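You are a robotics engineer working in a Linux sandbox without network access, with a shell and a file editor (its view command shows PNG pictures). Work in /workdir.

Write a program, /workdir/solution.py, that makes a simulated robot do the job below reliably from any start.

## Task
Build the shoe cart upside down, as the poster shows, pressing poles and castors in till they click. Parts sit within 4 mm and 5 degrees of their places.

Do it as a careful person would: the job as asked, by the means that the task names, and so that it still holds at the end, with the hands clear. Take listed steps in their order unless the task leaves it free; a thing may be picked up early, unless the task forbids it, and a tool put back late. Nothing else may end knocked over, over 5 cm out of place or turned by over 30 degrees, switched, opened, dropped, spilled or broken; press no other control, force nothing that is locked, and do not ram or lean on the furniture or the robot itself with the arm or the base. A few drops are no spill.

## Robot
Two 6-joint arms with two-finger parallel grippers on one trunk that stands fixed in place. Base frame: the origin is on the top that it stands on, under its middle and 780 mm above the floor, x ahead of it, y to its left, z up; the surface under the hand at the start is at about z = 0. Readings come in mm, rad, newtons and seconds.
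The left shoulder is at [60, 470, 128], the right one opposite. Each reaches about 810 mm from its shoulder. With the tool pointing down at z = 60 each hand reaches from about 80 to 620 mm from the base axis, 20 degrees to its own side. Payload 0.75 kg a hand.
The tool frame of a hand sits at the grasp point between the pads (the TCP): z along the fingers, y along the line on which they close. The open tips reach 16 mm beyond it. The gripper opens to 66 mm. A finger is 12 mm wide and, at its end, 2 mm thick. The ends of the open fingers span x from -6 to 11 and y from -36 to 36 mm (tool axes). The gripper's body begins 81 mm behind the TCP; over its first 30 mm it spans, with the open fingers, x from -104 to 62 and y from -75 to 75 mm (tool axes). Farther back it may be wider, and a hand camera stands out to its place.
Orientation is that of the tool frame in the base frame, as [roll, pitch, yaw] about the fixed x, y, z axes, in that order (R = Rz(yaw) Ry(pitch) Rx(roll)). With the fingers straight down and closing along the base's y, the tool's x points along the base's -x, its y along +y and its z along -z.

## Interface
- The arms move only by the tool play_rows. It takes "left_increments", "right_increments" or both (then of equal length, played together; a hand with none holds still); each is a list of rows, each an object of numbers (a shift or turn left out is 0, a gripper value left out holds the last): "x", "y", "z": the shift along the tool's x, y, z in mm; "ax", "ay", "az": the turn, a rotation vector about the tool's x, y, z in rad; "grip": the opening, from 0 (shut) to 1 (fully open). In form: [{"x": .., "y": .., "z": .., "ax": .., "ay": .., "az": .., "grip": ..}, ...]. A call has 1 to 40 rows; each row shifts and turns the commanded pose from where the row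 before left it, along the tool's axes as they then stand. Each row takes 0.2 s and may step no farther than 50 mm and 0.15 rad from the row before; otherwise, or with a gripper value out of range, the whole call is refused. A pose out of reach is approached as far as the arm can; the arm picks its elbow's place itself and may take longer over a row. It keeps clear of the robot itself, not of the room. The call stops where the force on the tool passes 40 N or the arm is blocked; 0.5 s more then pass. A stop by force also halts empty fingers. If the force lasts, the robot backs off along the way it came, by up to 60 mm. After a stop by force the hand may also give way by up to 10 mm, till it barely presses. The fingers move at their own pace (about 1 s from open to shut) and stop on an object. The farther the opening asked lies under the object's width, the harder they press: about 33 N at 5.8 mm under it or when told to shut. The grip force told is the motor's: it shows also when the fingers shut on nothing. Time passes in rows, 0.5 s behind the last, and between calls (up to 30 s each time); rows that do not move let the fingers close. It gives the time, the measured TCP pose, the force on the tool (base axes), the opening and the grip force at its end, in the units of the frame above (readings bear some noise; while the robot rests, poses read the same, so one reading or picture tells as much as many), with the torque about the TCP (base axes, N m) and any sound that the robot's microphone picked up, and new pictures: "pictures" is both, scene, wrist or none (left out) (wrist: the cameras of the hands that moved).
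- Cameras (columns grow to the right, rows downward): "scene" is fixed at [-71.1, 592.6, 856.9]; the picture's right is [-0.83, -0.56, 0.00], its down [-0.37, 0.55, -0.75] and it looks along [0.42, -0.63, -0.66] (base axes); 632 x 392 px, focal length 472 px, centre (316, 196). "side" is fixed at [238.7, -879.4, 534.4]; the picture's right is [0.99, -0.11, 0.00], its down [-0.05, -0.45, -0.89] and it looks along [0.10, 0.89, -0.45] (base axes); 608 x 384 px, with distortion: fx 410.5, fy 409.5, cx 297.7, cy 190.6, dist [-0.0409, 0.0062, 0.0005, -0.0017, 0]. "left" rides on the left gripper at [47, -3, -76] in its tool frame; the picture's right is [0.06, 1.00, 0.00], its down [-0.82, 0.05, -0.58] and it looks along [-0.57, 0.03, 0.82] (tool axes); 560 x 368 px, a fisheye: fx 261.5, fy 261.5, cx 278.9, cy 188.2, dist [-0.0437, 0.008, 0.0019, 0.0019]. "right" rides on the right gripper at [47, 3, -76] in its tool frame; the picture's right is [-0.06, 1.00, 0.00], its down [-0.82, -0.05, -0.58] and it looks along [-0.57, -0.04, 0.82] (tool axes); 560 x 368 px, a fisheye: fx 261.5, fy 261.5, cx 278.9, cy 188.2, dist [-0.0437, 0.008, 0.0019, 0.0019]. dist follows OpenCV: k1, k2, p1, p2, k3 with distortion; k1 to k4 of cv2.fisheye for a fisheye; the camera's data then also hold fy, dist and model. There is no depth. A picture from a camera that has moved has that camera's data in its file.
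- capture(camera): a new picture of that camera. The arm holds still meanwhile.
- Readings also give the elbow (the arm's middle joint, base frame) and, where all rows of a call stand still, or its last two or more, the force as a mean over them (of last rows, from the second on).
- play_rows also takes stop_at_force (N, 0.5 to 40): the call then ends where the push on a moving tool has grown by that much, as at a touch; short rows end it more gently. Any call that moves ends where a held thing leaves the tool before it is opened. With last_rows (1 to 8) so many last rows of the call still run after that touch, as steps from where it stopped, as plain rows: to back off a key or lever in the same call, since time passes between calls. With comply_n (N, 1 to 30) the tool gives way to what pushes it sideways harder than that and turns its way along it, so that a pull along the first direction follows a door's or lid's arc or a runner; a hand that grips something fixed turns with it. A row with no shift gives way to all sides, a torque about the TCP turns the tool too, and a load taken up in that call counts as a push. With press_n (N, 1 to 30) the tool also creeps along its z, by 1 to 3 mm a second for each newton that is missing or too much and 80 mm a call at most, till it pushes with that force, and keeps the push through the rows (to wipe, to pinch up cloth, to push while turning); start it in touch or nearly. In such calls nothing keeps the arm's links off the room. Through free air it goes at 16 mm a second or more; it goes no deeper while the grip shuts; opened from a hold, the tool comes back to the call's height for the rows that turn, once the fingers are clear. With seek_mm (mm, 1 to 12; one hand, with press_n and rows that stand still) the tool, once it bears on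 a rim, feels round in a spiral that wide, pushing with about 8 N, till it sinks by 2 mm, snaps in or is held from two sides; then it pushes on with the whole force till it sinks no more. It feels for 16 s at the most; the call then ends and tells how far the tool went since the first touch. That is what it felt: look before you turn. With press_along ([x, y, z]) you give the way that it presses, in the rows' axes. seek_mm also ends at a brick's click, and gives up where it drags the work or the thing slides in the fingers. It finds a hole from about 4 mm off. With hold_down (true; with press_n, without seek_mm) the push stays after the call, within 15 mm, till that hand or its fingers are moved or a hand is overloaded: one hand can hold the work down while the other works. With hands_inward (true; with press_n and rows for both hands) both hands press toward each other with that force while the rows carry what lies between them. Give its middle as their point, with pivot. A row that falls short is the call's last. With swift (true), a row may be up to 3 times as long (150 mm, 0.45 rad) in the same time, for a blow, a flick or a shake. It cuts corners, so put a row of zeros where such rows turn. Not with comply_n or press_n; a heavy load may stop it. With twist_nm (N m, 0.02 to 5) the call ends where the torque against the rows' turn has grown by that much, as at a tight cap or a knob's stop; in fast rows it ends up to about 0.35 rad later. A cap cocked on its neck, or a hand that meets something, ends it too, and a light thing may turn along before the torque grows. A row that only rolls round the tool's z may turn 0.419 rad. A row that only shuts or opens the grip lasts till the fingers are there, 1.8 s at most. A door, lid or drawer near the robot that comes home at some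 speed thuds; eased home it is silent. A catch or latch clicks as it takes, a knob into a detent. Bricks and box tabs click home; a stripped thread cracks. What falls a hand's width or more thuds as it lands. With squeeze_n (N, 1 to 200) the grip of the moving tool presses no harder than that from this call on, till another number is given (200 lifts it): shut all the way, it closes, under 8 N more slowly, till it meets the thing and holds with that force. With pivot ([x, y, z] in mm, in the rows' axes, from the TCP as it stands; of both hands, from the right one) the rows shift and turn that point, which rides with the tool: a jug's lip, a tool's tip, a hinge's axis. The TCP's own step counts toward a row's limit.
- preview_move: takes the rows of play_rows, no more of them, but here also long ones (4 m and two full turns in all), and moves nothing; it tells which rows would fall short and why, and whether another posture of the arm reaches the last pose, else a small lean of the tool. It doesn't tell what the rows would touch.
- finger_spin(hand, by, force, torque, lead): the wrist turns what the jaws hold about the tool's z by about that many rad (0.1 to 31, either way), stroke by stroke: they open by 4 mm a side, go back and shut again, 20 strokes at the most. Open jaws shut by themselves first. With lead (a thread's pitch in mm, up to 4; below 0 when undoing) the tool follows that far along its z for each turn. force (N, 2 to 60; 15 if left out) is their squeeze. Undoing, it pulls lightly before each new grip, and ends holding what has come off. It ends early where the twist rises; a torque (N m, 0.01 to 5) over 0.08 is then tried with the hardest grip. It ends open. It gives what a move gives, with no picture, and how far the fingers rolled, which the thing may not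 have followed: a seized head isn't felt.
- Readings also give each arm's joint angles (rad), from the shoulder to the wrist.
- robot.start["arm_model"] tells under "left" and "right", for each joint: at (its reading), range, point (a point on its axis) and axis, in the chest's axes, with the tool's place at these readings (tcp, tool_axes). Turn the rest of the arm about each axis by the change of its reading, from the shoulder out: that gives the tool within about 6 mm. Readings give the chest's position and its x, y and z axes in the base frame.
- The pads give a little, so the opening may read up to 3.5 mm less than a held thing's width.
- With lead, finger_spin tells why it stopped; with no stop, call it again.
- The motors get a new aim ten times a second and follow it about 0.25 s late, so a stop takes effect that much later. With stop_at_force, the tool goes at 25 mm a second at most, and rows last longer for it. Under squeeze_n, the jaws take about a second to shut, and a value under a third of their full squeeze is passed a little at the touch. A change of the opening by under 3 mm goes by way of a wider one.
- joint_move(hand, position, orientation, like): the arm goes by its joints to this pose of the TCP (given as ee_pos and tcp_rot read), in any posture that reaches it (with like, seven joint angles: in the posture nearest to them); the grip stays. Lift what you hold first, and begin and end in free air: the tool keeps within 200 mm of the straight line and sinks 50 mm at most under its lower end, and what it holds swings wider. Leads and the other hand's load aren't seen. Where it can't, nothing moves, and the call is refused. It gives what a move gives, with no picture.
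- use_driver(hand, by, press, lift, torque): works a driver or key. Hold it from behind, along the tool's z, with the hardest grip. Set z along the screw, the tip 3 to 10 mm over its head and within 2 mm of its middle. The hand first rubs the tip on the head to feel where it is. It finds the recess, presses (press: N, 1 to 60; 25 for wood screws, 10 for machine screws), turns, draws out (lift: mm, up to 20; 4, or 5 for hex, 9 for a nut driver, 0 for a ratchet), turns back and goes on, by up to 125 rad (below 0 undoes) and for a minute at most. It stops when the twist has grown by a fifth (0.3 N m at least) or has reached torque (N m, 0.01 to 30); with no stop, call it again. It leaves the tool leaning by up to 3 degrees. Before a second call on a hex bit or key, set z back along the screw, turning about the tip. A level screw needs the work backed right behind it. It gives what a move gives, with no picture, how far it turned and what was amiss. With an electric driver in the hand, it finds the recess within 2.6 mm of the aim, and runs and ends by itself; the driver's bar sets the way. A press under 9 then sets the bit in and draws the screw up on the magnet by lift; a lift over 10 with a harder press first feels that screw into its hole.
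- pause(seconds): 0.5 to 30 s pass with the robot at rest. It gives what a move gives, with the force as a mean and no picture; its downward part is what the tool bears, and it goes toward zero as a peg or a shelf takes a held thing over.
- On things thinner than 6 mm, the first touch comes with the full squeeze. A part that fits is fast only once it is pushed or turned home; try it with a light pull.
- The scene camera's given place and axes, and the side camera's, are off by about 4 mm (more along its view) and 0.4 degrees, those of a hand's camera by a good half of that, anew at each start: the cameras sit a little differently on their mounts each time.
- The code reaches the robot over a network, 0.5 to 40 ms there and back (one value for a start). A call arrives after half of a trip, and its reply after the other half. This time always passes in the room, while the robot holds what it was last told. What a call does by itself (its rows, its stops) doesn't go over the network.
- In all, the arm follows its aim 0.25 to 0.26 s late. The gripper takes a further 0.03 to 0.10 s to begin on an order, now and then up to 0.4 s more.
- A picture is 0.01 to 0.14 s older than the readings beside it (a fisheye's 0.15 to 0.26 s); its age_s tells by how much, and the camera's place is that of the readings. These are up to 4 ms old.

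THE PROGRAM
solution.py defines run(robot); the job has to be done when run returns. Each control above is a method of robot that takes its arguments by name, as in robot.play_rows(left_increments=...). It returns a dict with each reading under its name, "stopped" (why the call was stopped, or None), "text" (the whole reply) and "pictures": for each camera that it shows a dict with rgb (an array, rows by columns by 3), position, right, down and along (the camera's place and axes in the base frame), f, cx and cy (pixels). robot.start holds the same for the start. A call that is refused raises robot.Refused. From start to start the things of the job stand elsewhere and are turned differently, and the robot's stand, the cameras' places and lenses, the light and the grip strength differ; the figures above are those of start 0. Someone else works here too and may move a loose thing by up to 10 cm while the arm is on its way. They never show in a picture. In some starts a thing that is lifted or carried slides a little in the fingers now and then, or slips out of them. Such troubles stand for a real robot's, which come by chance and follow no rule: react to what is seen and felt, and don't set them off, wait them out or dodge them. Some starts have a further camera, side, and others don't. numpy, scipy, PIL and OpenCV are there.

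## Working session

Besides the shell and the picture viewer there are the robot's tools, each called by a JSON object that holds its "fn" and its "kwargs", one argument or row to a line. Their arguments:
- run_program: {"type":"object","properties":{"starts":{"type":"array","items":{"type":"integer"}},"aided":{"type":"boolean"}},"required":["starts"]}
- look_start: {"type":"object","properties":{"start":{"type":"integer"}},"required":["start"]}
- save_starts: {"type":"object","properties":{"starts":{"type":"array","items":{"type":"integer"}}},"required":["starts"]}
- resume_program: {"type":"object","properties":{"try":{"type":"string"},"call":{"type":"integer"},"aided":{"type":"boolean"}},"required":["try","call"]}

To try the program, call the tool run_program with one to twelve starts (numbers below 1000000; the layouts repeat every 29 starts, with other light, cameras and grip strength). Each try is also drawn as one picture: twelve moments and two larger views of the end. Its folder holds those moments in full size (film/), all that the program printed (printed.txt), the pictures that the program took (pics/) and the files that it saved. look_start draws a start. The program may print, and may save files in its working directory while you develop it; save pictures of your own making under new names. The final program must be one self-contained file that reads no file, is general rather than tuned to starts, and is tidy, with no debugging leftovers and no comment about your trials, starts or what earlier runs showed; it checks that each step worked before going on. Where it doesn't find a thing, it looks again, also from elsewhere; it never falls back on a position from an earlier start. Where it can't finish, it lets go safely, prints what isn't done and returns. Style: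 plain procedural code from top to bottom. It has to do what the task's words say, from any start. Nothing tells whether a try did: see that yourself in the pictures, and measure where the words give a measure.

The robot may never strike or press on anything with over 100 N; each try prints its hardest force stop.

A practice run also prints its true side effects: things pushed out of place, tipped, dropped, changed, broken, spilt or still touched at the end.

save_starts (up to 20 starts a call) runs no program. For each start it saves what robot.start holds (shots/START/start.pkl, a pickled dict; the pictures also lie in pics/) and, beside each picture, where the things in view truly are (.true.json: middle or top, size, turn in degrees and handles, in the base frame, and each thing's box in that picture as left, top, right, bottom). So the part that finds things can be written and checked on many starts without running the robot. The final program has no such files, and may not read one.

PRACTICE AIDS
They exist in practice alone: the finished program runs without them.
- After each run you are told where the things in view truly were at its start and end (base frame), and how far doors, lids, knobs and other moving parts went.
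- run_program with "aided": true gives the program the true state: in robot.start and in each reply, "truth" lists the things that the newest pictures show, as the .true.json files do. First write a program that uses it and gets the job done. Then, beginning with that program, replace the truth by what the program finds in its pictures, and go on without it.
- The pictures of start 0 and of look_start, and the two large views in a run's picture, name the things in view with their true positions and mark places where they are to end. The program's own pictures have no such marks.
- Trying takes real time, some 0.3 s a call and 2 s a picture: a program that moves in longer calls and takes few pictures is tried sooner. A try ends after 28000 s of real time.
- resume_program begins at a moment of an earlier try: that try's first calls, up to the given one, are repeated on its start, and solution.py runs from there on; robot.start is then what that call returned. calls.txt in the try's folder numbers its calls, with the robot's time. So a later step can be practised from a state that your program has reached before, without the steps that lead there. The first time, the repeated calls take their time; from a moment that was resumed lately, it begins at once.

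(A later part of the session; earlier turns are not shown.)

```bash
cd /workdir; ls runs | tail -12; for d in runs/031_start*; do echo "=== $d"; ls $d | tr '\n' ' '; echo; grep -v 'step push' $d/out.txt | cut -c1-220 | tail -45; done
```

```text
028_start3
028_start6
029_start10
030_start21
031_start12
031_start18
031_start24
031_start25
031_start26
031_start3
031_start5
031_start7
=== runs/031_start12
calls.txt film film.png out.txt pics printed.txt solution.py state_63.pkl views watchdog.txt 
[265 1025s]  < sight v68 off [ 5.9 -9.7  8.2] tilt [ 0.  -1.7] local [-175.8 -314.6 -299.6] doubt 0.14 sc [0.49, 0.51] | true [389.0, -231.0, 78.0] y-176 t1 mine [ 384.8 -226.6   78.4]
[269 1048s]  < poise off [-1.  -1.9  9.9] tilt [-0.1 -0. ]
[272 1053s]  < sight v70 off [-6.5 12.9 -2.6] tilt [-0.2  1.2] local [-169.8 -331.6 -287.8] doubt 0.54 sc [0.48, 0.31] | true [382.0, -223.0, 80.0] y-176 t3 mine [ 378.4 -219.4   80.7]
[276 1078s]  < poise off [-2.   0.9  6.8] tilt [ 0.4 -0.3]
[279 1083s]  < sight v72 off [  3.6 -15.5  18.6] tilt [ 0.5 -2.3] local [-176.2 -313.8 -298.8] doubt 0.56 sc [0.47, 0.59] | true [387.0, -236.0, 89.0] y-176 t1 mine [ 382.2 -231.9   89.4]
[283 1102s]  < poise off [-1.6  0.3 10. ] tilt [0.2 0.3]
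[292 1139s]  < press height 6.05 [ 2.4 -1.4] F [ 3.2 -4.5 -1. ] 9.4/1 6.8/6 6.4/5 7.5/12 6.0/15 6.0/15 6.2/17 6.0/23 7.1/-1
[296 1147s]  < sight v74 off [-0.8  3.3 12.2] tilt [0.1 3.7] local [-173.8 -321.8 -299.2] doubt 0.27 sc [0.36, 0.56] | true [384.0, -223.0, 90.0] y-176 t5 mine [ 380.3 -218.7   84.1]
[299 1164s]  < poise off [ 0.6 -0.8  8. ] tilt [-0.3 -0.1]
[302 1169s]  < sight v76 off [ 3.1 -8.7 10.5] tilt [-0.2 -2.1] local [-176.  -311.5 -302.1] doubt 0.33 sc [0.46, 0.62] | true [386.0, -227.0, 78.0] y-176 t1 mine [ 381.6 -222.9   78. ]
[306 1193s]  < poise off [-0.5 -0.5 11.5] tilt [-0.3  0.2]
[309 1198s]  < sight v78 off [-0.3  3.4  7.1] tilt [-0.5  2.3] local [-176.2 -317.6 -299.4] doubt 1.27 sc [0.41, 0.61] | true [382.0, -218.0, 79.0] y-176 t3 mine [ 378.  -215.    78.4]
[313 1216s]  < poise off [ 0.7 -0.1  8.9] tilt [-0.3  0.1]
[322 1252s]  < press height 7.6 [ 3.6 -3.1] F [-0.1  1.1 -0.8] 10.6/2 9.4/5 8.9/6 8.8/9 7.1/15 7.0/16 7.2/17 7.6/22 7.9/-1
[323 1254s] ! insert the castor does not go home
trying again: the castor does not go home
[326 1263s] < look_in_hand v79 0.62 [  2.5   0.7  -1.9   0.4 -17.4  -0.8] gap 34.2
[326 1263s] > hand_over castor left 8.01
[331 1286s]  < look_in_hand v80 0.49 [  2.5   0.4  -2.1   0.8 -17.9  -0.3] gap 34.2
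[334 1301s]  locate v81 0.62 0.62 [-0.3  9.  61.1 -0.3  1.1  1.5]
[337 1307s]  locate v82 0.61 0.61 [-1.4  1.  40.3  0.5  0.7 -0.3]
[338 1311s]  arrived [ 2.3 -0.9 -2.1 -0.   0.  -0. ]
[339 1312s]  < grasp right 6.8 | true [440.0, -100.0, 154.0] y10 t110 mine [ 443.5 -104.   154.3]
[344 1321s]  < look_in_hand v83 0.47 [ 1.9 -0.2 -0.9 -1.2 -1.1  0.4] gap 6.8
[344 1321s] > hand_over castor right 4.7
[350 1339s]  < look_in_hand v84 0.51 [ 2.7 -0.1 -2.8 -0.7  0.3  0.8] gap 6.8
[353 1351s]  locate v85 0.53 0.54 [ 1.2  5.  58.3  1.5  2.2  1.9]
[356 1358s]  locate v86 0.53 0.53 [-1.  -0.1 35.4 -2.9  2.2 -1.8]
[357 1362s]  arrived [ 1.1  0.3 -2.7 -0.1 -0.   0. ]
[358 1364s]  < grasp left 34.4 | true [378.0, -72.0, 220.0] y9 t112 mine [379.5 -59.6 219.5]
[363 1373s]  < look_in_hand v87 0.62 [ 2.8 -0.1 -4.9 -0.8  1.6  1.5] gap 34.4
[363 1373s] > insert castor left 0 w35 [-5. -0. 48.] z[ 0.9  0.  -0.5]
[371 1412s]  < sight v89 off [-1.   4.4 28.7] tilt [-0.6  1.3] local [-174.8 -311.7 -303.1] doubt 0.76 sc [0.51, 0.68] | true [376.0, -212.0, 95.0] y177 t2 mine [ 377.7 -208.6   96. ]
[375 1435s]  < poise off [1.4 1.8 7.7] tilt [-0.2  0.2]
[378 1440s]  < sight v91 off [3.5 1.5 9.1] tilt [-0.4  0.6] local [-177.  -311.6 -306.2] doubt 0.49 sc [0.49, 0.66] | true [383.0, -211.0, 72.0] y177 t1 mine [ 379.9 -211.9   73.1]
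[381 1456s]  < poise off [-0.7  0.6  8.8] tilt [-0.2  0. ]
[391 1495s]  < press height -0.1 [ 3.3 -2.6] F [ 2.1 -2.1 -2. ] 13.4/2 8.2/1 2.2/4 2.5/4 0.8/7 0.2/8 0.2/13 -0.6/16 -0.1/18 3.3/-2
[395 1505s]  < sight v93 off [ 3.3  1.5 26.3] tilt [-1.2 -0.6] local [-174.9 -314.3 -307.5] doubt 1.82 sc [0.45, 0.64] | true [380.0, -216.0, 90.0] y178 t3 mine [ 381.7 -215.1   88.8]
[397 1515s]  < poise off [0.1 0.4 5.1] tilt [-0.4 -0.2]
[400 1520s]  < sight v95 off [3.9 5.1 3.3] tilt [-0.4 -6.6] local [-178.9 -313.1 -305.7] doubt 0.01 sc [0.49, 0.61] | true [382.0, -215.0, 65.0] y178 t2 mine [ 378.4 -212.4   66.2]
[404 1540s]  < poise off [ 1.6 -0.2  7.3] tilt [-0.2 -0.1]
[407 1545s]  < sight v97 off [ 5.3 -0.4  6.6] tilt [-0.1  6.2] local [-182.5 -318.2 -307.1] doubt 0.22 sc [0.51, 0.64] | true [380.0, -219.0, 70.0] y177 t5 mine [ 376.3 -218.3   70.9]
[410 1562s]  < poise off [-0.2  0.1 10.4] tilt [-0.2  0.3]
[413 1566s]  < sight v99 off [0.1 0.8 8.4] tilt [-0.3 -0.1] local [-183.  -318.8 -305.1] doubt 0.34 sc [0.46, 0.64] | true [375.0, -220.0, 72.0] y177 t2 mine [ 370.4 -220.1   73.6]
[417 1589s]  < poise off [1.2 1.1 3.3] tilt [ 0.2 -0.5]
=== runs/031_start18
calls.txt film film.png out.txt pics printed.txt solution.py state_62.pkl views watchdog.txt 
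[349 1182s]  < sight v86 off [0.9 1.8 2.6] tilt [0.4 0.1] local [  27.4 -311.5 -303.7] doubt 0.63 sc [0.52, 0.51] | true [583.0, -138.0, 57.0] y-15 t0 mine [ 579.2 -139.8   56.1]
[353 1199s]  < poise off [1.1 0.7 8.7] tilt [0. 0.]
[364 1225s]  < press height -0.26 [0.3 3.4] F [-0.8 -0.4 -0.5] 12.7/0 9.1/1 2.0/2 2.2/3 0.9/8 0.9/8 0.9/13 -0.3/18 -0.3/18 -0.3/23 -0.1/-0
[368 1233s]  < sight v88 off [ 2.5 -1.6 15.5] tilt [0.6 1. ] local [  26.3 -308.3 -308.2] doubt 1.24 sc [0.46, 0.57] | true [585.0, -140.0, 70.0] y-15 t1 mine [ 579.5 -139.5   64.4]
[372 1248s]  < poise off [ 0.6 -2.6  6.1] tilt [0. 0.]
[375 1252s]  < sight v90 off [-0.2  2.1  2. ] tilt [-0.3 -0.4] local [  26.8 -311.5 -304. ] doubt 0.83 sc [0.44, 0.58] | true [580.0, -138.0, 56.0] y-14 t0 mine [ 576.9 -139.6   55.4]
[379 1269s]  < poise off [0.8 0.3 6.8] tilt [-0.2  0. ]
[389 1293s]  < press height 0.42 [-0.3  3.7] F [-1.1  0.   0.3] 12.1/2 7.7/2 1.9/3 2.1/5 1.1/10 1.1/10 0.6/15 0.0/18 0.4/22 0.5/0
[393 1300s]  < sight v92 off [-0.8 -0.8 15.3] tilt [0.6 1.4] local [  26.3 -308.2 -308.2] doubt 1.19 sc [0.48, 0.55] | true [582.0, -139.0, 70.0] y-15 t1 mine [ 576.2 -138.6   64.2]
[395 1308s]  < poise off [-0.4 -0.9  8.3] tilt [-0.   0.1]
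[398 1312s]  < sight v94 off [-2.3  1.   3.1] tilt [-0.1 -0.6] local [  27.4 -310.3 -304.3] doubt 0.35 sc [0.55, 0.53] | true [580.0, -139.0, 58.0] y-14 t0 mine [ 575.5 -139.5   56.3]
[400 1323s]  < poise off [-0.1  0.5  7.3] tilt [-0.  -0.1]
[410 1350s]  < press height 0.98 [-0.8  2.6] F [-1.1  0.5 -0.1] 11.8/1 7.9/1 2.4/4 2.6/4 1.1/10 1.4/9 0.8/14 0.8/18 1.0/22 0.9/-0
[414 1358s]  < sight v96 off [-1.1 -2.  14.3] tilt [0.9 1. ] local [  26.8 -307.6 -308.2] doubt 1.02 sc [0.49, 0.58] | true [582.0, -141.0, 69.0] y-14 t1 mine [ 576.3 -139.2   63.2]
[415 1362s]  < poise off [-0.5  0.2  8.3] tilt [-0.1 -0. ]
[418 1367s]  < sight v98 off [-2.1  3.6  3.9] tilt [ 0.  -0.1] local [  28.3 -310.7 -303.7] doubt 0.87 sc [0.55, 0.53] | true [580.0, -136.0, 59.0] y-13 t0 mine [ 576.7 -137.2   57.4]
[421 1382s]  < poise off [0.9 0.1 8.6] tilt [-0.1 -0.2]
[430 1407s]  < press height 0.45 [-0.1  3.7] F [-2.7 -0.9  0.5] 12.2/2 7.8/1 1.7/3 1.6/5 0.7/11 0.2/14 0.5/17 0.5/21 0.5/0
[431 1411s] ! insert the castor does not go home
trying again: the castor does not go home
[432 1414s] > put_down castor
[436 1434s] < put_down [  94.1 -121.4   29.5] [-0.8  0.   0.6]
[436 1434s] > survey ['castor'] [  94.1 -121.4   29.5]
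[440 1445s]  > inspect castor [  86.7 -112.7   29.8]
[446 1463s]  < inspect v101 [ 112.2 -143.7    3.6] 0.93 0.3
[446 1463s] < survey v101 ['white shelf@[381.  56.  17.]', 'blue shelf@[379. 324.  17.]', 'pole@[ 379. -262.   25.]', 'pole@[ 380. -303.   24.]', 'pole@[ 382. -221.   27.]', 'pole@[ 381. -344.   27.]', 'rack@[ 391. -281.
[446 1464s] > pick castor@[ 567. -239.   29.] tilt 40 right w35 [ 2.  0. 49.] z[ 0.3  0.  -0.9] cost 0.0 wider 0.0
[450 1473s]  locate v102 0.61 0.6 [ 1.3  1.7 56.2  0.6  1.2  0.4]
[454 1481s]  locate v103 0.56 0.54 [ 0.6 -6.3 39.6  1.9  0.1  0.2]
[457 1486s]  locate v104 0.52 0.51 [ 0.4  0.5 31.8  2.6 -0.3  0.3]
[458 1488s]  arrived [-0.9 -1.6 -1.8 -0.2  0.1  0.1]
[459 1490s]  < grasp right 34.6 | true [575.0, -245.0, 12.0] y117 t41 mine [ 570.4 -245.5   12.4]
[462 1497s]  < look_in_hand v105 0.51 [-1.6  0.3 -2.5  1.6 -0.   0.4] gap 34.6
[462 1497s] < pick gap 34.6
[462 1497s] > insert castor right 0 w35 [-0. -0. 51.] z[ 0.3  0.  -0.9]
[468 1522s]  < sight v107 off [-1.9 -2.5 27.1] tilt [-0.2  0.8] local [  25.4 -300.9 -305.2] doubt 0.57 sc [0.47, 0.64] | true [585.0, -145.0, 83.0] y-90 t2 mine [ 582.8 -144.6   79.3]
[471 1536s]  < poise off [-0.4 -0.4 10.7] tilt [0.2 0.1]
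[474 1540s]  < sight v109 off [-0.5  0.3  7.3] tilt [ 0.2 -0.3] local [  25.4 -301.3 -302.4] doubt 0.34 sc [0.45, 0.65] | true [587.0, -142.0, 64.0] y-91 t2 mine [ 584.3 -142.5   62.2]
[476 1551s]  < poise off [-0.2  0.6  7. ] tilt [0.2 0.1]
[485 1570s]  < press height -16.03 [-3.9  0. ] F [-0.7 -0.8  0.1] 15.5/4 15.7/5 14.1/14 12.6/15 12.0/14 10.9/17 9.3/17 -16.0/2 -15.4/0
[489 1579s]  ! sight the castor or its seat is not seen
[489 1579s] ! insert the castor or its seat is not seen
trying again: the castor or its seat is not seen
[492 1586s] < look_in_hand v112 0.42 [-3.8 -0.3  1.2  4.6 16.2  0.9] gap 34.3
[492 1586s] > insert castor right 0 w35 [-2.  0. 47.] z[ 0.6  0.1 -0.8]
=== runs/031_start24
calls.txt film film.png out.txt pics printed.txt solution.py state_81.pkl views watchdog.txt 
[248 850s]  locate v64 0.65 0.65 [-2.1  2.1 38.6  0.2  0.3  0.4]
[249 854s]  arrived [ 2.2 -1.3 -0.6 -0.1  0.3  0.6]
[250 856s]  < grasp right 34.5 | true [335.0, -109.0, 145.0] y-157 t57 mine [ 336.4 -111.9  141.5]
[255 867s]  < look_in_hand v65 0.53 [ 2.9  0.7 -1.   1.4 -0.2  0.5] gap 34.5
[255 867s] > insert castor right 0 w35 [ 7. -1. 49.] z[-0.3  0.  -0.9]
[263 909s]  < sight v67 off [ 6.6  3.9 31.4] tilt [-0.5 -1.2] local [  18.6 -341.8 -304.6] doubt 1.46 sc [0.5, 0.6] | true [571.0, -178.0, 86.0] y119 t4 mine [ 569.9 -175.5   85.4]
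[266 924s]  < poise off [0.6 0.9 7. ] tilt [-0.2 -0.2]
[269 929s]  < sight v69 off [ 2.5 -4.8  3.2] tilt [-0.2  0.1] local [  17.2 -337.4 -302.5] doubt 0.62 sc [0.61, 0.53] | true [567.0, -187.0, 58.0] y118 t2 mine [ 564.5 -179.3   59.4]
[270 934s]  < poise off [0.  0.6 7.6] tilt [-0.2  0. ]
[273 939s]  < sight v71 off [-0.3 -0.2  6.7] tilt [-0.   0.2] local [  17.  -336.9 -302.4] doubt 0.5 sc [0.56, 0.56] | true [564.0, -182.0, 61.0] y118 t2 mine [ 561.5 -174.2   63.1]
[277 956s]  < poise off [-0.8 -0.3  8.3] tilt [-0.   0.3]
[288 978s]  < press height -0.56 [ 2.5 -0.9] F [ 0.6 -0.6  0.5] 14.1/2 10.8/2 3.0/2 1.0/6 1.1/12 0.0/12 0.0/13 0.0/19 0.2/20 -0.6/24 -0.5/0
[292 985s]  < sight v73 off [-0.   0.8 17.1] tilt [-0.1  0.5] local [  18.9 -339.5 -306.7] doubt 0.62 sc [0.48, 0.61] | true [565.0, -180.0, 72.0] y119 t2 mine [ 563.7 -175.6   69.2]
[296 1003s]  < poise off [0.2 0.3 9.2] tilt [-0.   0.2]
[299 1008s]  < sight v75 off [ 1.6 -3.1  4. ] tilt [0.1 0.4] local [  17.4 -336.4 -302.8] doubt 0.36 sc [0.59, 0.56] | true [567.0, -184.0, 59.0] y118 t2 mine [ 563.8 -176.4   60.1]
[302 1022s]  < poise off [-0.1  0.5 11.3] tilt [-0.3 -0. ]
[312 1047s]  < press height 1.95 [ 1.  -0.2] F [3.6 1.4 0.6] 14.8/1 10.9/-0 5.0/2 3.4/1 2.4/8 2.0/13 2.0/16 2.2/21 2.0/24 2.0/1
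[316 1055s]  < sight v77 off [-1.7  1.8 16.3] tilt [-0.3 -0.2] local [  19.2 -338.1 -307.3] doubt 0.8 sc [0.42, 0.6] | true [564.0, -178.0, 71.0] y119 t3 mine [ 562.2 -173.4   67.6]
[317 1059s]  < poise off [-0.7  0.2  9.8] tilt [ 0.  -0.3]
[320 1064s]  < sight v79 off [ 2.  -3.2  4.3] tilt [ 0.3 -0.2] local [  17.6 -334.9 -302. ] doubt 0.37 sc [0.57, 0.53] | true [567.0, -183.0, 59.0] y118 t2 mine [ 564.5 -175.1   61.1]
[323 1077s]  < poise off [-0.8  0.9  6.1] tilt [0.6 0.1]
[333 1104s]  < press height -1.17 [ 1.4 -0.5] F [1.3 0.5 2.1] 11.3/1 5.6/1 1.2/2 0.4/11 -2.0/16 -2.0/16 -1.8/18 -1.2/20 -1.2/24 -0.7/2
[337 1113s]  < sight v81 off [-1.7  0.5 14.8] tilt [-0.2  0.1] local [  21.  -337.  -306.5] doubt 0.83 sc [0.47, 0.63] | true [565.0, -177.0, 69.0] y118 t2 mine [ 564.  -173.5   67. ]
[340 1128s]  < poise off [ 0.6 -0.2  7. ] tilt [0. 0.]
[343 1134s]  < sight v83 off [ 1.9 -3.4  2.2] tilt [0.3 0.2] local [  18.7 -333.  -301.9] doubt 0.3 sc [0.62, 0.55] | true [568.0, -181.0, 57.0] y117 t2 mine [ 565.5 -173.3   59.2]
[347 1152s]  < poise off [-1.7 -1.   8. ] tilt [0.1 0.2]
[357 1177s]  < press height -0.28 [ 2.3 -1.4] F [-4.7 -2.   0.2] 11.7/1 8.2/2 2.1/6 1.6/9 0.4/14 0.5/15 0.5/15 0.5/17 -0.3/21 0.7/0
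[361 1185s]  < sight v85 off [ 1.   2.2 14.8] tilt [0.2 0.1] local [  20.6 -334.1 -306.3] doubt 0.84 sc [0.54, 0.61] | true [568.0, -174.0, 70.0] y117 t2 mine [ 566.3 -168.7   67.3]
[364 1198s]  < poise off [0.4 0.2 7.8] tilt [0.2 0.2]
[367 1203s]  < sight v87 off [ 1.1 -3.1  3.5] tilt [0.4 0.3] local [  19.  -331.9 -302.1] doubt 0.65 sc [0.6, 0.56] | true [568.0, -179.0, 59.0] y116 t2 mine [ 564.8 -171.7   60.2]
[371 1221s]  < poise off [ 1.9 -0.6 11. ] tilt [-0.3 -0.2]
[381 1242s]  < press height -1.93 [ 2.4 -2.1] F [ 0.8 -0.6  2. ] 11.3/0 6.3/2 1.1/2 1.0/8 -0.4/16 -0.5/17 -1.2/19 -1.9/23 -1.9/26 -1.9/2
[385 1251s]  < sight v89 off [-1.5  0.7 13.6] tilt [-0.4  0. ] local [  21.6 -335.9 -306.1] doubt 0.56 sc [0.52, 0.61] | true [565.0, -175.0, 69.0] y117 t3 mine [ 564.5 -171.8   66.1]
[389 1267s]  < poise off [ 0.7  1.3 10.4] tilt [-0.1  0.1]
[392 1272s]  < sight v91 off [ 4.2 -3.1  6. ] tilt [0.2 0.2] local [  17.5 -331.8 -302.5] doubt 0.37 sc [0.6, 0.54] | true [570.0, -179.0, 61.0] y115 t2 mine [ 566.4 -171.5   62.2]
[395 1285s]  < poise off [-1.  -0.4  7.8] tilt [-0. -0.]
[398 1289s]  < sight v93 off [-1.4 -0.9  6. ] tilt [0.1 0.1] local [  17.8 -331.5 -301.9] doubt 0.45 sc [0.59, 0.56] | true [564.0, -177.0, 61.0] y115 t2 mine [ 560.9 -169.    62.9]
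[399 1293s]  < poise off [-0.6  0.1  6.1] tilt [-0.1  0.1]
[408 1314s]  < press height 1.11 [1.2 0. ] F [3.2 2.7 0.3] 12.0/2 8.2/1 1.5/6 1.7/7 1.1/12 1.1/14 1.1/19 1.1/22 -0.0/0
[409 1318s] ! insert the castor does not go home
trying again: the castor does not go home
[410 1320s] gave up one did not work in 4 attempts
[410 1320s] > put_down castor
[414 1340s] < put_down [ 108.8 -128.8   42.3] [-0.3 -0.1  1. ]
[414 1340s] end
=== runs/031_start25
calls.txt film film.png out.txt pics printed.txt solution.py state_86.pkl views watchdog.txt 
[336 1076s]  < sight v83 off [0.8 0.1 4.6] tilt [-0.2  0.1] local [-156.2 -320.2 -293.7] doubt 0.69 sc [0.5, 0.62] | true [405.0, -165.0, 67.0] y-90 t2 mine [ 402.3 -165.9   69.6]
[337 1081s]  < poise off [-0.4  0.   8. ] tilt [-0.1 -0.1]
[347 1109s]  < press height 0.64 [3.3 0.9] F [-2.  -2.1  0.2] 11.9/1 8.0/1 2.9/8 2.7/14 1.3/17 1.2/19 1.3/20 1.2/26 0.6/28 1.1/0
[351 1118s]  < sight v85 off [ 2.6  0.5 13.1] tilt [ 3.1 -0.5] local [-156.1 -319.7 -294.6] doubt 0.61 sc [0.36, 0.64] | true [408.0, -163.0, 77.0] y-91 t5 mine [ 405.6 -165.1   76.4]
[353 1127s]  < poise off [-0.7 -0.6  8.1] tilt [0.  0.2]
[356 1132s]  < sight v87 off [-1.4 -0.3  6.5] tilt [-0.   0.2] local [-156.1 -319.1 -293.9] doubt 0.15 sc [0.53, 0.63] | true [403.0, -164.0, 69.0] y-90 t2 mine [ 400.4 -165.    71.2]
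< truncated lines 163-245 >
...1594s]  < poise off [-0.3  0.6  7.8] tilt [-0.1  0.3]
[492 1599s]  ! sight the castor or its seat is not seen
[492 1599s] ! insert the castor or its seat is not seen
trying again: the castor or its seat is not seen
=== runs/031_start3
calls.txt film film.png out.txt pics printed.txt solution.py state_70.pkl views watchdog.txt 
[367 1197s] > insert castor right 0 w35 [-5.  1. 52.] z[ 0.7 -0.  -0.7]
[373 1222s]  < sight v90 off [ 5.5 -3.4 30.4] tilt [-0.3 -0.1] local [  44.1 -326.6 -301.7] doubt 0.28 sc [0.55, 0.58] | true [608.0, -218.0, 86.0] y-31 t1 mine [ 609.7 -214.3   86.9]
[375 1231s]  < poise off [-0.2  0.7  8.8] tilt [-0.1  0. ]
[378 1236s]  < sight v92 off [-4.5 -4.3  5.9] tilt [-0.1 -0.3] local [  44.5 -326.2 -298.2] doubt 0.46 sc [0.55, 0.58] | true [598.0, -218.0, 61.0] y-30 t1 mine [ 600.1 -214.8   65.9]
[379 1241s]  < poise off [0.4 0.7 7.8] tilt [-0.1  0.2]
[382 1246s]  < sight v94 off [-3.2 -3.6  7.9] tilt [0.2 0.8] local [  44.2 -326.6 -298.6] doubt 0.42 sc [0.56, 0.6] | true [599.0, -217.0, 63.0] y-30 t1 mine [ 601.4 -214.1   67.2]
[383 1250s]  < poise off [-0.1 -0.5  7.3] tilt [0.1 0. ]
[386 1254s]  < sight v96 off [-4. -4.  7.] tilt [ 0.1 -0.1] local [  44.5 -327.  -298.3] doubt 0.47 sc [0.53, 0.6] | true [598.0, -218.0, 62.0] y-30 t0 mine [ 600.7 -215.3   66.8]
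[387 1259s]  < poise off [-0.3  0.8  8.2] tilt [0.  0.1]
[396 1281s]  < press height 0.13 [1.8 1.7] F [ 1.6  0.8 -0.3] 16.5/4 16.9/5 3.6/0 0.4/9 0.0/10 0.8/16 0.8/20 0.1/22 0.1/-0
[400 1290s]  < sight v98 off [-1.9  1.2 17.4] tilt [0.8 1.8] local [  44.  -331.8 -303.2] doubt 0.05 sc [0.54, 0.59] | true [599.0, -215.0, 72.0] y-31 t2 mine [ 602.7 -214.2   71.9]
[401 1294s]  < poise off [-0.1  0.5  9.1] tilt [-0.3  0.1]
[404 1298s]  < sight v100 off [ 1.2 -2.   4.2] tilt [-0.6 -0.5] local [  42.7 -329.3 -299.2] doubt 0.56 sc [0.49, 0.58] | true [601.0, -219.0, 59.0] y-31 t0 mine [ 603.8 -215.7   63.3]
[405 1303s]  < poise off [-0.  -0.7  7.8] tilt [-0.3  0.1]
[415 1328s]  < press height 0.8 [2.3 0.3] F [ 2.8  0.5 -0.2] 11.6/2 8.0/1 1.8/3 1.6/4 1.5/8 1.5/14 0.3/17 0.3/18 0.8/21 0.8/-0
[419 1336s]  < sight v102 off [-0.5  2.1 16.7] tilt [-0.1  0.1] local [  44.1 -331.7 -303.8] doubt 0.41 sc [0.52, 0.59] | true [601.0, -215.0, 72.0] y-31 t1 mine [ 603.7 -213.8   71. ]
[420 1340s]  < poise off [0.1 0.2 8.1] tilt [-0.2 -0.1]
[423 1345s]  < sight v104 off [ 2.5 -2.7  2.4] tilt [-0.5 -0.7] local [  42.7 -328.4 -299.2] doubt 0.93 sc [0.56, 0.59] | true [603.0, -220.0, 58.0] y-31 t1 mine [ 605.2 -215.6   61.5]
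[424 1350s]  < poise off [-0.4 -0.4  6.7] tilt [0.1 0. ]
[433 1372s]  < press height 0.81 [2.3 1. ] F [ 1.7 -0.5 -0.1] 12.1/1 8.3/1 1.6/3 1.4/4 1.4/10 0.6/14 0.6/20 0.8/21 0.9/-0
[437 1381s]  < sight v106 off [ 0.6  2.7 17.2] tilt [1.6 3.7] local [  43.9 -333.2 -303.1] doubt 0.52 sc [0.51, 0.59] | true [602.0, -213.0, 72.0] y-33 t5 mine [ 605.6 -213.5   71.3]
[438 1386s]  < poise off [0.4 0.2 7.9] tilt [-0.3 -0.1]
[441 1391s]  < sight v108 off [ 0.7 -2.4  3.3] tilt [-0.4 -0.4] local [  42.7 -329.9 -299.3] doubt 0.63 sc [0.53, 0.58] | true [602.0, -220.0, 59.0] y-33 t1 mine [ 603.8 -216.9   62.2]
[442 1396s]  < poise off [-0.4 -0.3  8.6] tilt [-0.2 -0.1]
[451 1420s]  < press height 1.14 [ 2.4 -0.1] F [ 0.9 -0.1 -1.4] 12.6/2 8.4/0 2.1/3 2.0/4 1.2/10 1.3/15 1.0/20 1.1/22 1.1/-1
[455 1429s]  < sight v110 off [-1.4  1.9 16. ] tilt [-0.   0.4] local [  44.7 -331.6 -303.7] doubt 0.13 sc [0.52, 0.57] | true [601.0, -214.0, 71.0] y-33 t1 mine [ 603.9 -214.1   70.3]
[456 1433s]  < poise off [-0.1  0.8  8.1] tilt [-0.1 -0.2]
[459 1437s]  < sight v112 off [ 0.9 -4.7  2.1] tilt [-0.3 -0.5] local [  43.6 -328.2 -298.3] doubt 0.69 sc [0.52, 0.56] | true [603.0, -221.0, 58.0] y-33 t0 mine [ 605.1 -217.6   62.1]
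[460 1443s]  < poise off [ 0.6 -0.4  8.4] tilt [-0.2 -0.2]
[463 1447s]  < sight v114 off [0.6 0.4 7.9] tilt [0.3 0.1] local [  41.9 -330.4 -298.5] doubt 0.49 sc [0.54, 0.61] | true [601.0, -217.0, 63.0] y-34 t1 mine [ 603.3 -214.6   67.5]
[464 1452s]  < poise off [-0.5  0.2  8.1] tilt [-0.2  0. ]
[473 1477s]  < press height 1.13 [1.8 0.8] F [ 1.8  0.6 -1.7] 11.8/1 7.9/2 1.3/3 0.8/4 0.5/10 1.1/17 1.1/19 1.1/20 0.1/-2
[477 1486s]  < sight v116 off [-1.5  2.  16.1] tilt [0.5 0.6] local [  43.4 -333.5 -302.7] doubt 0.1 sc [0.54, 0.58] | true [601.0, -215.0, 72.0] y-34 t0 mine [ 603.  -215.9   71.4]
[478 1491s]  < poise off [-0.1  0.4  7.4] tilt [-0.2 -0. ]
[481 1496s]  < sight v118 off [ 0.9 -2.6  3. ] tilt [-0.9 -1.3] local [  43.  -329.5 -299.2] doubt 0.34 sc [0.52, 0.58] | true [602.0, -220.0, 59.0] y-34 t1 mine [ 604.4 -217.3   62.3]
[482 1501s]  < poise off [-0.6 -0.1  7.3] tilt [-0.1 -0.2]
[491 1526s]  < press height 1.8 [ 2.8 -1.3] F [ 1.5  0.3 -1.1] 11.2/1 6.1/2 1.7/1 1.2/4 1.5/10 1.5/14 1.6/18 1.8/21 0.6/-1
[492 1529s] ! insert the castor does not go home
trying again: the castor does not go home
[495 1535s] < look_in_hand v119 0.55 [  5.8   1.   -6.5  -0.3 -15.6   0.2] gap 34.4
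[495 1535s] > insert castor right 0 w35 [-7.  1. 49.] z[ 0.8  0.  -0.6]
[502 1561s]  < sight v121 off [ 4.3 -2.9 28.2] tilt [-0.2 -0.2] local [  44.9 -329.7 -298.9] doubt 0.38 sc [0.49, 0.58] | true [607.0, -219.0, 84.0] y-31 t1 mine [ 609.3 -216.8   87.5]
[504 1569s]  < poise off [0.2 0.5 6.7] tilt [0.1 0.1]
[507 1573s]  < sight v123 off [1.8 0.  7. ] tilt [-0.  -0.4] local [  43.5 -328.9 -299.2] doubt 0.25 sc [0.5, 0.57] | true [603.0, -217.0, 62.0] y-31 t1 mine [ 605.5 -213.2   66.1]
[508 1577s]  < poise off [ 0.1 -0.1  7.3] tilt [-0.  -0.1]
=== runs/031_start5
calls.txt film film.png out.txt pics printed.txt solution.py state_75.pkl views watchdog.txt 
[364 1182s]  < poise off [-0.4  0.2  9.6] tilt [ 0.2 -0.1]
[367 1187s]  < sight v90 off [-1.5  2.6  4.2] tilt [ 0.1 -0.4] local [  41.5 -389.7 -302.9] doubt 0.16 sc [0.49, 0.55] | true [597.0, -216.0, 59.0] y-30 t1 mine [ 596.4 -217.1   58.4]
[371 1204s]  < poise off [ 1.2 -0.1  9.4] tilt [-0.2 -0.3]
[381 1228s]  < press height -0.2 [1.7 2.6] F [-1.   0.7  0.3] 12.5/2 9.0/1 1.9/0 -0.0/3 0.7/5 -0.2/13 -0.2/14 -0.2/15 -0.2/22 -0.5/0
[385 1235s]  < sight v92 off [ 2.5  0.8 17.8] tilt [-0.3  0.1] local [  40.7 -386.7 -308.2] doubt 0.11 sc [0.48, 0.64] | true [601.0, -216.0, 72.0] y-30 t1 mine [ 599.4 -215.6   66.8]
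[386 1239s]  < poise off [-0.5 -0.1  8.3] tilt [-0.2  0.1]
[389 1244s]  < sight v94 off [-3.1 -0.6  4.5] tilt [-0.3 -0.1] local [  42.7 -387.1 -304.4] doubt 0.71 sc [0.51, 0.6] | true [596.0, -216.0, 59.0] y-29 t1 mine [ 595.7 -217.5   57.3]
[390 1248s]  < poise off [ 0.   0.5 10.2] tilt [-0.2 -0.1]
[399 1272s]  < press height 1.55 [2.  1.8] F [-3.6  0.6  0.3] 12.8/1 9.3/0 1.8/3 1.3/4 1.5/9 1.4/14 1.6/19 1.6/21 1.3/0
[403 1279s]  < sight v96 off [ 2.7 -1.  17.8] tilt [-0.5 -0.1] local [  41.7 -385.  -309.4] doubt 0.55 sc [0.39, 0.59] | true [603.0, -216.0, 72.0] y-29 t1 mine [ 600.4 -215.9   65.5]
[404 1282s]  < poise off [-0.6  0.6  7.8] tilt [ 0. -0.]
[407 1286s]  < sight v98 off [-1.9  2.9  2.2] tilt [-0.   0.1] local [  43.1 -387.3 -303.6] doubt 0.5 sc [0.55, 0.55] | true [598.0, -213.0, 57.0] y-29 t1 mine [ 597.3 -214.1   55.6]
[410 1299s]  < poise off [ 0.1 -0.5  8.3] tilt [0.  0.3]
[418 1322s]  < press height 0.41 [0.8 2.5] F [-2.5 -0.9  0.9] 10.2/1 1.1/2 0.9/4 1.0/10 1.0/15 0.4/19 0.4/22 0.3/1
[419 1325s] ! insert the castor does not go home
trying again: the castor does not go home
[420 1328s] > put_down castor
[424 1351s] < put_down [  95.5 -180.3   32.5] [-0.8 -0.   0.6]
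[424 1351s] > survey ['castor'] [  95.5 -180.3   32.5]
[428 1366s]  > inspect castor [  85.  -191.    28.1]
[434 1380s]  < inspect v101 [ 112.4 -158.9    3.9] 0.93 0.15
[434 1380s] < survey v101 ['white shelf@[383.  58.  17.]', 'blue shelf@[381. 324.  17.]', 'pole@[ 384. -281.   28.]', 'pole@[ 384. -321.   27.]', 'pole@[ 385. -241.   28.]', 'pole@[ 382. -201.   28.]', 'rack@[ 385. -262.
[434 1380s] > pick castor@[437. -82.  47.] tilt 15 right w35 [ 4.  0. 49.] z[-0.3  0.  -0.9] cost 0.0 wider 0.0
[438 1391s]  locate v102 0.63 0.62 [ 3.4 -0.4 61.  -0.4  1.3  1. ]
[442 1399s]  locate v103 0.64 0.64 [ 4.1 -4.1 40.   2.   0.7  1.3]
[445 1404s]  locate v104 0.61 0.61 [ 0.6  0.9 30.5 -3.8  0.  -0.8]
[446 1407s]  arrived [ 1.3  0.6 -4.   0.5  0.1  0.1]
[448 1410s]  < grasp right 34.4 | true [438.0, -92.0, 28.0] y171 t18 mine [435.4 -97.9  30.3]
[451 1416s]  < look_in_hand v105 0.63 [ 0.2 -0.5 -8.7 -0.7  0.6  0.7] gap 34.4
[451 1416s] < pick gap 34.4
[451 1416s] > insert castor right 0 w35 [ 7.  0. 57.] z[-0.3 -0.  -0.9]
[458 1442s]  < sight v107 off [-5.1 -5.6 29.5] tilt [-0.6  0. ] local [  40.9 -381.4 -303.7] doubt 0.15 sc [0.61, 0.58] | true [578.0, -234.0, 85.0] y104 t3 mine [ 574.5 -230.    82.7]
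[460 1451s]  < poise off [ 0.1 -0.3  6.3] tilt [0.1 0.3]
[463 1456s]  < sight v109 off [-0.9  2.   5. ] tilt [0.1 0.5] local [  42.  -384.2 -303.5] doubt 0.07 sc [0.52, 0.57] | true [583.0, -226.0, 60.0] y105 t2 mine [ 580.  -224.9   58.6]
[466 1470s]  < poise off [0.6 0.2 9. ] tilt [-0.  -0.1]
[476 1495s]  < press height -0.5 [2.7 0.8] F [-2.7 -2.2 -2.3] 13.7/2 8.8/1 1.2/6 1.3/10 1.0/12 0.4/16 0.6/19 -0.5/21 -0.5/21 -0.5/-2
[480 1503s]  < sight v111 off [ 2.1 -0.5 18. ] tilt [ 2.2 -0.2] local [  42.6 -382.4 -307.6] doubt 0.72 sc [0.5, 0.54] | true [588.0, -228.0, 74.0] y105 t2 mine [ 584.5 -225.7   67.9]
[481 1506s]  < poise off [ 0.6 -0.3  7.5] tilt [ 0.2 -0.3]
[484 1511s]  < sight v113 off [-0.6  0.2  3.2] tilt [ 0.4 -0.3] local [  43.8 -383.  -303.4] doubt 0.61 sc [0.5, 0.55] | true [585.0, -227.0, 59.0] y104 t4 mine [ 582.1 -225.6   56.9]
[488 1528s]  < poise off [-0.3 -1.8  6.5] tilt [ 0.1 -0. ]
[497 1552s]  < press height -0.77 [2.7 1.5] F [-0.4 -0.1 -0.2] 11.1/2 9.3/2 2.0/0 1.3/4 1.0/11 0.1/16 -0.3/19 -0.8/20 -0.8/-0
[501 1560s]  < sight v115 off [ 1.   2.3 19.9] tilt [ 1.1 -0.8] local [  43.8 -381.1 -307.1] doubt 0.64 sc [0.51, 0.61] | true [588.0, -226.0, 76.0] y105 t3 mine [ 584.1 -222.    70.1]
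[503 1568s]  < poise off [-0.2 -0.2  7.1] tilt [-0.1  0.1]
[506 1572s]  < sight v117 off [0.1 1.3 3.2] tilt [-1.4 -0.2] local [  45.4 -382.7 -302.7] doubt 0.44 sc [0.56, 0.55] | true [587.0, -226.0, 58.0] y104 t4 mine [ 583.8 -224.2   57.2]
[508 1581s]  < poise off [ 0.6 -0.8  8.2] tilt [-0.1  0.2]
=== runs/031_start7
calls.txt film film.png out.txt pics printed.txt solution.py state_78.pkl views watchdog.txt 
[330 1094s]  < sight v82 off [-3.9  1.4  2.7] tilt [ 1.4 -0.3] local [-147.6 -337.3 -293.8] doubt 0.82 sc [0.53, 0.63] | true [397.0, -219.0, 65.0] y-85 t1 mine [ 393.6 -223.5   65.7]
[332 1102s]  < poise off [0.6 0.8 7.9] tilt [0.1 0.1]
[342 1130s]  < press height 1.39 [-0.8  1.8] F [ 1.8  1.1 -0.4] 11.9/2 8.8/2 3.9/2 1.2/2 2.0/7 1.3/12 1.4/15 1.4/18 1.4/23 0.8/-0
[343 1133s] ! insert the castor does not go home
trying again: the castor does not go home
[346 1142s] < look_in_hand v83 0.55 [ 3.7  0.1 -5.4 -0.2 -1.6 -0. ] gap 34.2
[346 1142s] > insert castor right 0 w35 [-5.  0. 50.] z[ 0.7  0.  -0.7]
[353 1182s]  < sight v85 off [-7.  -0.8 26.3] tilt [ 0.5 -1.1] local [-148.4 -335.4 -293.1] doubt 0.31 sc [0.47, 0.66] | true [382.0, -210.0, 89.0] y1 t1 mine [ 377.9 -213.1   90.4]
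[355 1189s]  < poise off [-0.2  1.   7.5] tilt [-0.2 -0. ]
[358 1193s]  < sight v87 off [-1.4  4.1  7. ] tilt [ 0.  -0.3] local [-147.8 -338.8 -293.2] doubt 0.49 sc [0.52, 0.63] | true [388.0, -206.0, 70.0] y1 t2 mine [ 383.9 -211.3   70.9]
[362 1209s]  < poise off [-1.7  1.3  8. ] tilt [-0.  -0.2]
[371 1230s]  < press height 1.08 [1. 4.] F [-0.8  1.  -0.3] 11.4/2 6.4/2 1.9/2 1.7/13 1.2/15 1.1/18 1.1/22 1.1/25 1.1/-0
[375 1237s]  < sight v89 off [-0.3 -0.1 11.9] tilt [-0.7  0.8] local [-146.  -336.5 -295.3] doubt 0.26 sc [0.51, 0.64] | true [391.0, -208.0, 75.0] y0 t3 mine [ 387.  -212.9   73.5]
[377 1246s]  < poise off [-0.7  0.1  8.6] tilt [-0.1 -0.3]
[380 1250s]  < sight v91 off [-1.8  0.7  5.6] tilt [ 0.2 -0.4] local [-145.7 -337.4 -293.2] doubt 0.23 sc [0.53, 0.61] | true [390.0, -208.0, 69.0] y0 t1 mine [ 386.  -213.4   69.5]
[382 1258s]  < poise off [ 0.3 -0.8  7.9] tilt [0.2 0. ]
[391 1280s]  < press height 0.69 [1.3 2.1] F [-0.9 -0.2  0.1] 12.3/2 8.6/1 1.6/2 1.9/7 1.6/12 1.4/19 1.4/20 0.7/26 0.5/0
[395 1287s]  < sight v93 off [ 0.1 -3.5 12.2] tilt [0.1 0.7] local [-146.3 -333.8 -294.9] doubt 0.34 sc [0.57, 0.66] | true [394.0, -211.0, 76.0] y-1 t2 mine [ 387.5 -213.7   74.3]
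[397 1294s]  < poise off [-0.   0.7  9.1] tilt [-0.  0.]
[400 1299s]  < sight v95 off [-1.5  3.9  7.1] tilt [ 0.1 -0.4] local [-144.1 -336.8 -293.5] doubt 0.33 sc [0.52, 0.64] | true [391.0, -204.0, 70.0] y0 t1 mine [ 387.9 -209.7   70.7]
[403 1310s]  < poise off [-0.2 -1.   8.7] tilt [ 0.1 -0.2]
[412 1332s]  < press height 1.05 [0.1 2.5] F [0.1 0.  0.3] 12.7/1 9.5/2 2.6/2 2.0/5 1.5/14 1.7/15 1.7/20 1.1/24 1.2/0
[416 1340s]  < sight v97 off [ 1.7 -2.8 11.6] tilt [ 0.3 -1.1] local [-145.7 -332.4 -295.2] doubt 0.35 sc [0.53, 0.67] | true [396.0, -210.0, 75.0] y0 t1 mine [ 389.8 -212.3   73.7]
[420 1354s]  < poise off [ 0.4 -0.4  8.7] tilt [-0.  -0.1]
[423 1358s]  < sight v99 off [-3.1  4.3  6.3] tilt [0.  0.9] local [-143.1 -336.7 -293. ] doubt 0.33 sc [0.48, 0.63] | true [390.0, -203.0, 69.0] y1 t2 mine [ 387.3 -208.8   70.1]
[427 1375s]  < poise off [0.6 0.9 8.9] tilt [-0.2 -0.2]
[430 1380s]  < sight v101 off [-0.6  1.6  8.2] tilt [ 0.1 -0.9] local [-143.5 -336.  -292.9] doubt 0.51 sc [0.53, 0.65] | true [393.0, -206.0, 71.0] y1 t1 mine [ 389.3 -211.5   72.5]
[433 1392s]  < poise off [-0.2 -0.9  9. ] tilt [-0.1  0.1]
[443 1419s]  < press height 0.2 [-0.3  1.7] F [-1.1  1.   0.5] 12.8/1 9.8/2 5.3/1 1.3/2 0.6/6 0.6/14 0.5/20 0.2/22 0.2/24 0.2/0
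[447 1427s]  < sight v103 off [ 0.  -2.  13.4] tilt [-0.4  1.2] local [-144.8 -334.5 -294.9] doubt 0.29 sc [0.54, 0.68] | true [394.0, -210.0, 77.0] y-1 t2 mine [ 388.7 -212.8   75.3]
[451 1443s]  < poise off [0.2 0.9 6.9] tilt [-0.  -0.4]
[454 1448s]  < sight v105 off [-2.8  2.4  4.6] tilt [-0.1 -1. ] local [-142.5 -336.3 -292.9] doubt 0.17 sc [0.5, 0.62] | true [391.0, -206.0, 68.0] y0 t1 mine [ 388.2 -211.2   69. ]
[456 1456s]  < poise off [0.1 0.2 7.6] tilt [-0. -0.]
[466 1485s]  < press height 0.78 [3.1 4.2] F [-2.8 -0.4  0.6] 12.7/1 9.6/1 3.3/1 1.4/5 1.3/6 1.2/15 1.1/15 0.6/21 0.8/25 0.9/1
[470 1493s]  < sight v107 off [ 2.3 -0.9 14.7] tilt [-0.4  0.5] local [-141.5 -333.5 -295.2] doubt 0.41 sc [0.51, 0.67] | true [399.0, -207.0, 78.0] y-1 t1 mine [ 394.4 -211.1   76.5]
[473 1505s]  < poise off [ 1.  -0.6  8. ] tilt [0.2 0.1]
[476 1510s]  < sight v109 off [0.6 0.7 5.3] tilt [ 0.4 -0.4] local [-141.4 -334.9 -292.7] doubt 0.16 sc [0.49, 0.63] | true [397.0, -205.0, 69.0] y0 t1 mine [ 392.8 -211.2   69.7]
[478 1519s]  < poise off [-0.1  0.9  8.9] tilt [ 0.2 -0.1]
[488 1543s]  < press height 0.32 [0.7 4.2] F [-1.1  0.4  0.7] 12.5/1 8.6/1 2.7/0 1.4/8 1.3/8 0.9/11 1.0/17 1.1/20 0.3/23 0.3/1
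[489 1546s] ! insert the castor does not go home
trying again: the castor does not go home
[490 1548s] gave up one did not work in 4 attempts
[490 1548s] > put_down castor
[494 1568s] < put_down [  97.7 -269.8   32.9] [-0.8 -0.   0.6]
[494 1568s] end
```

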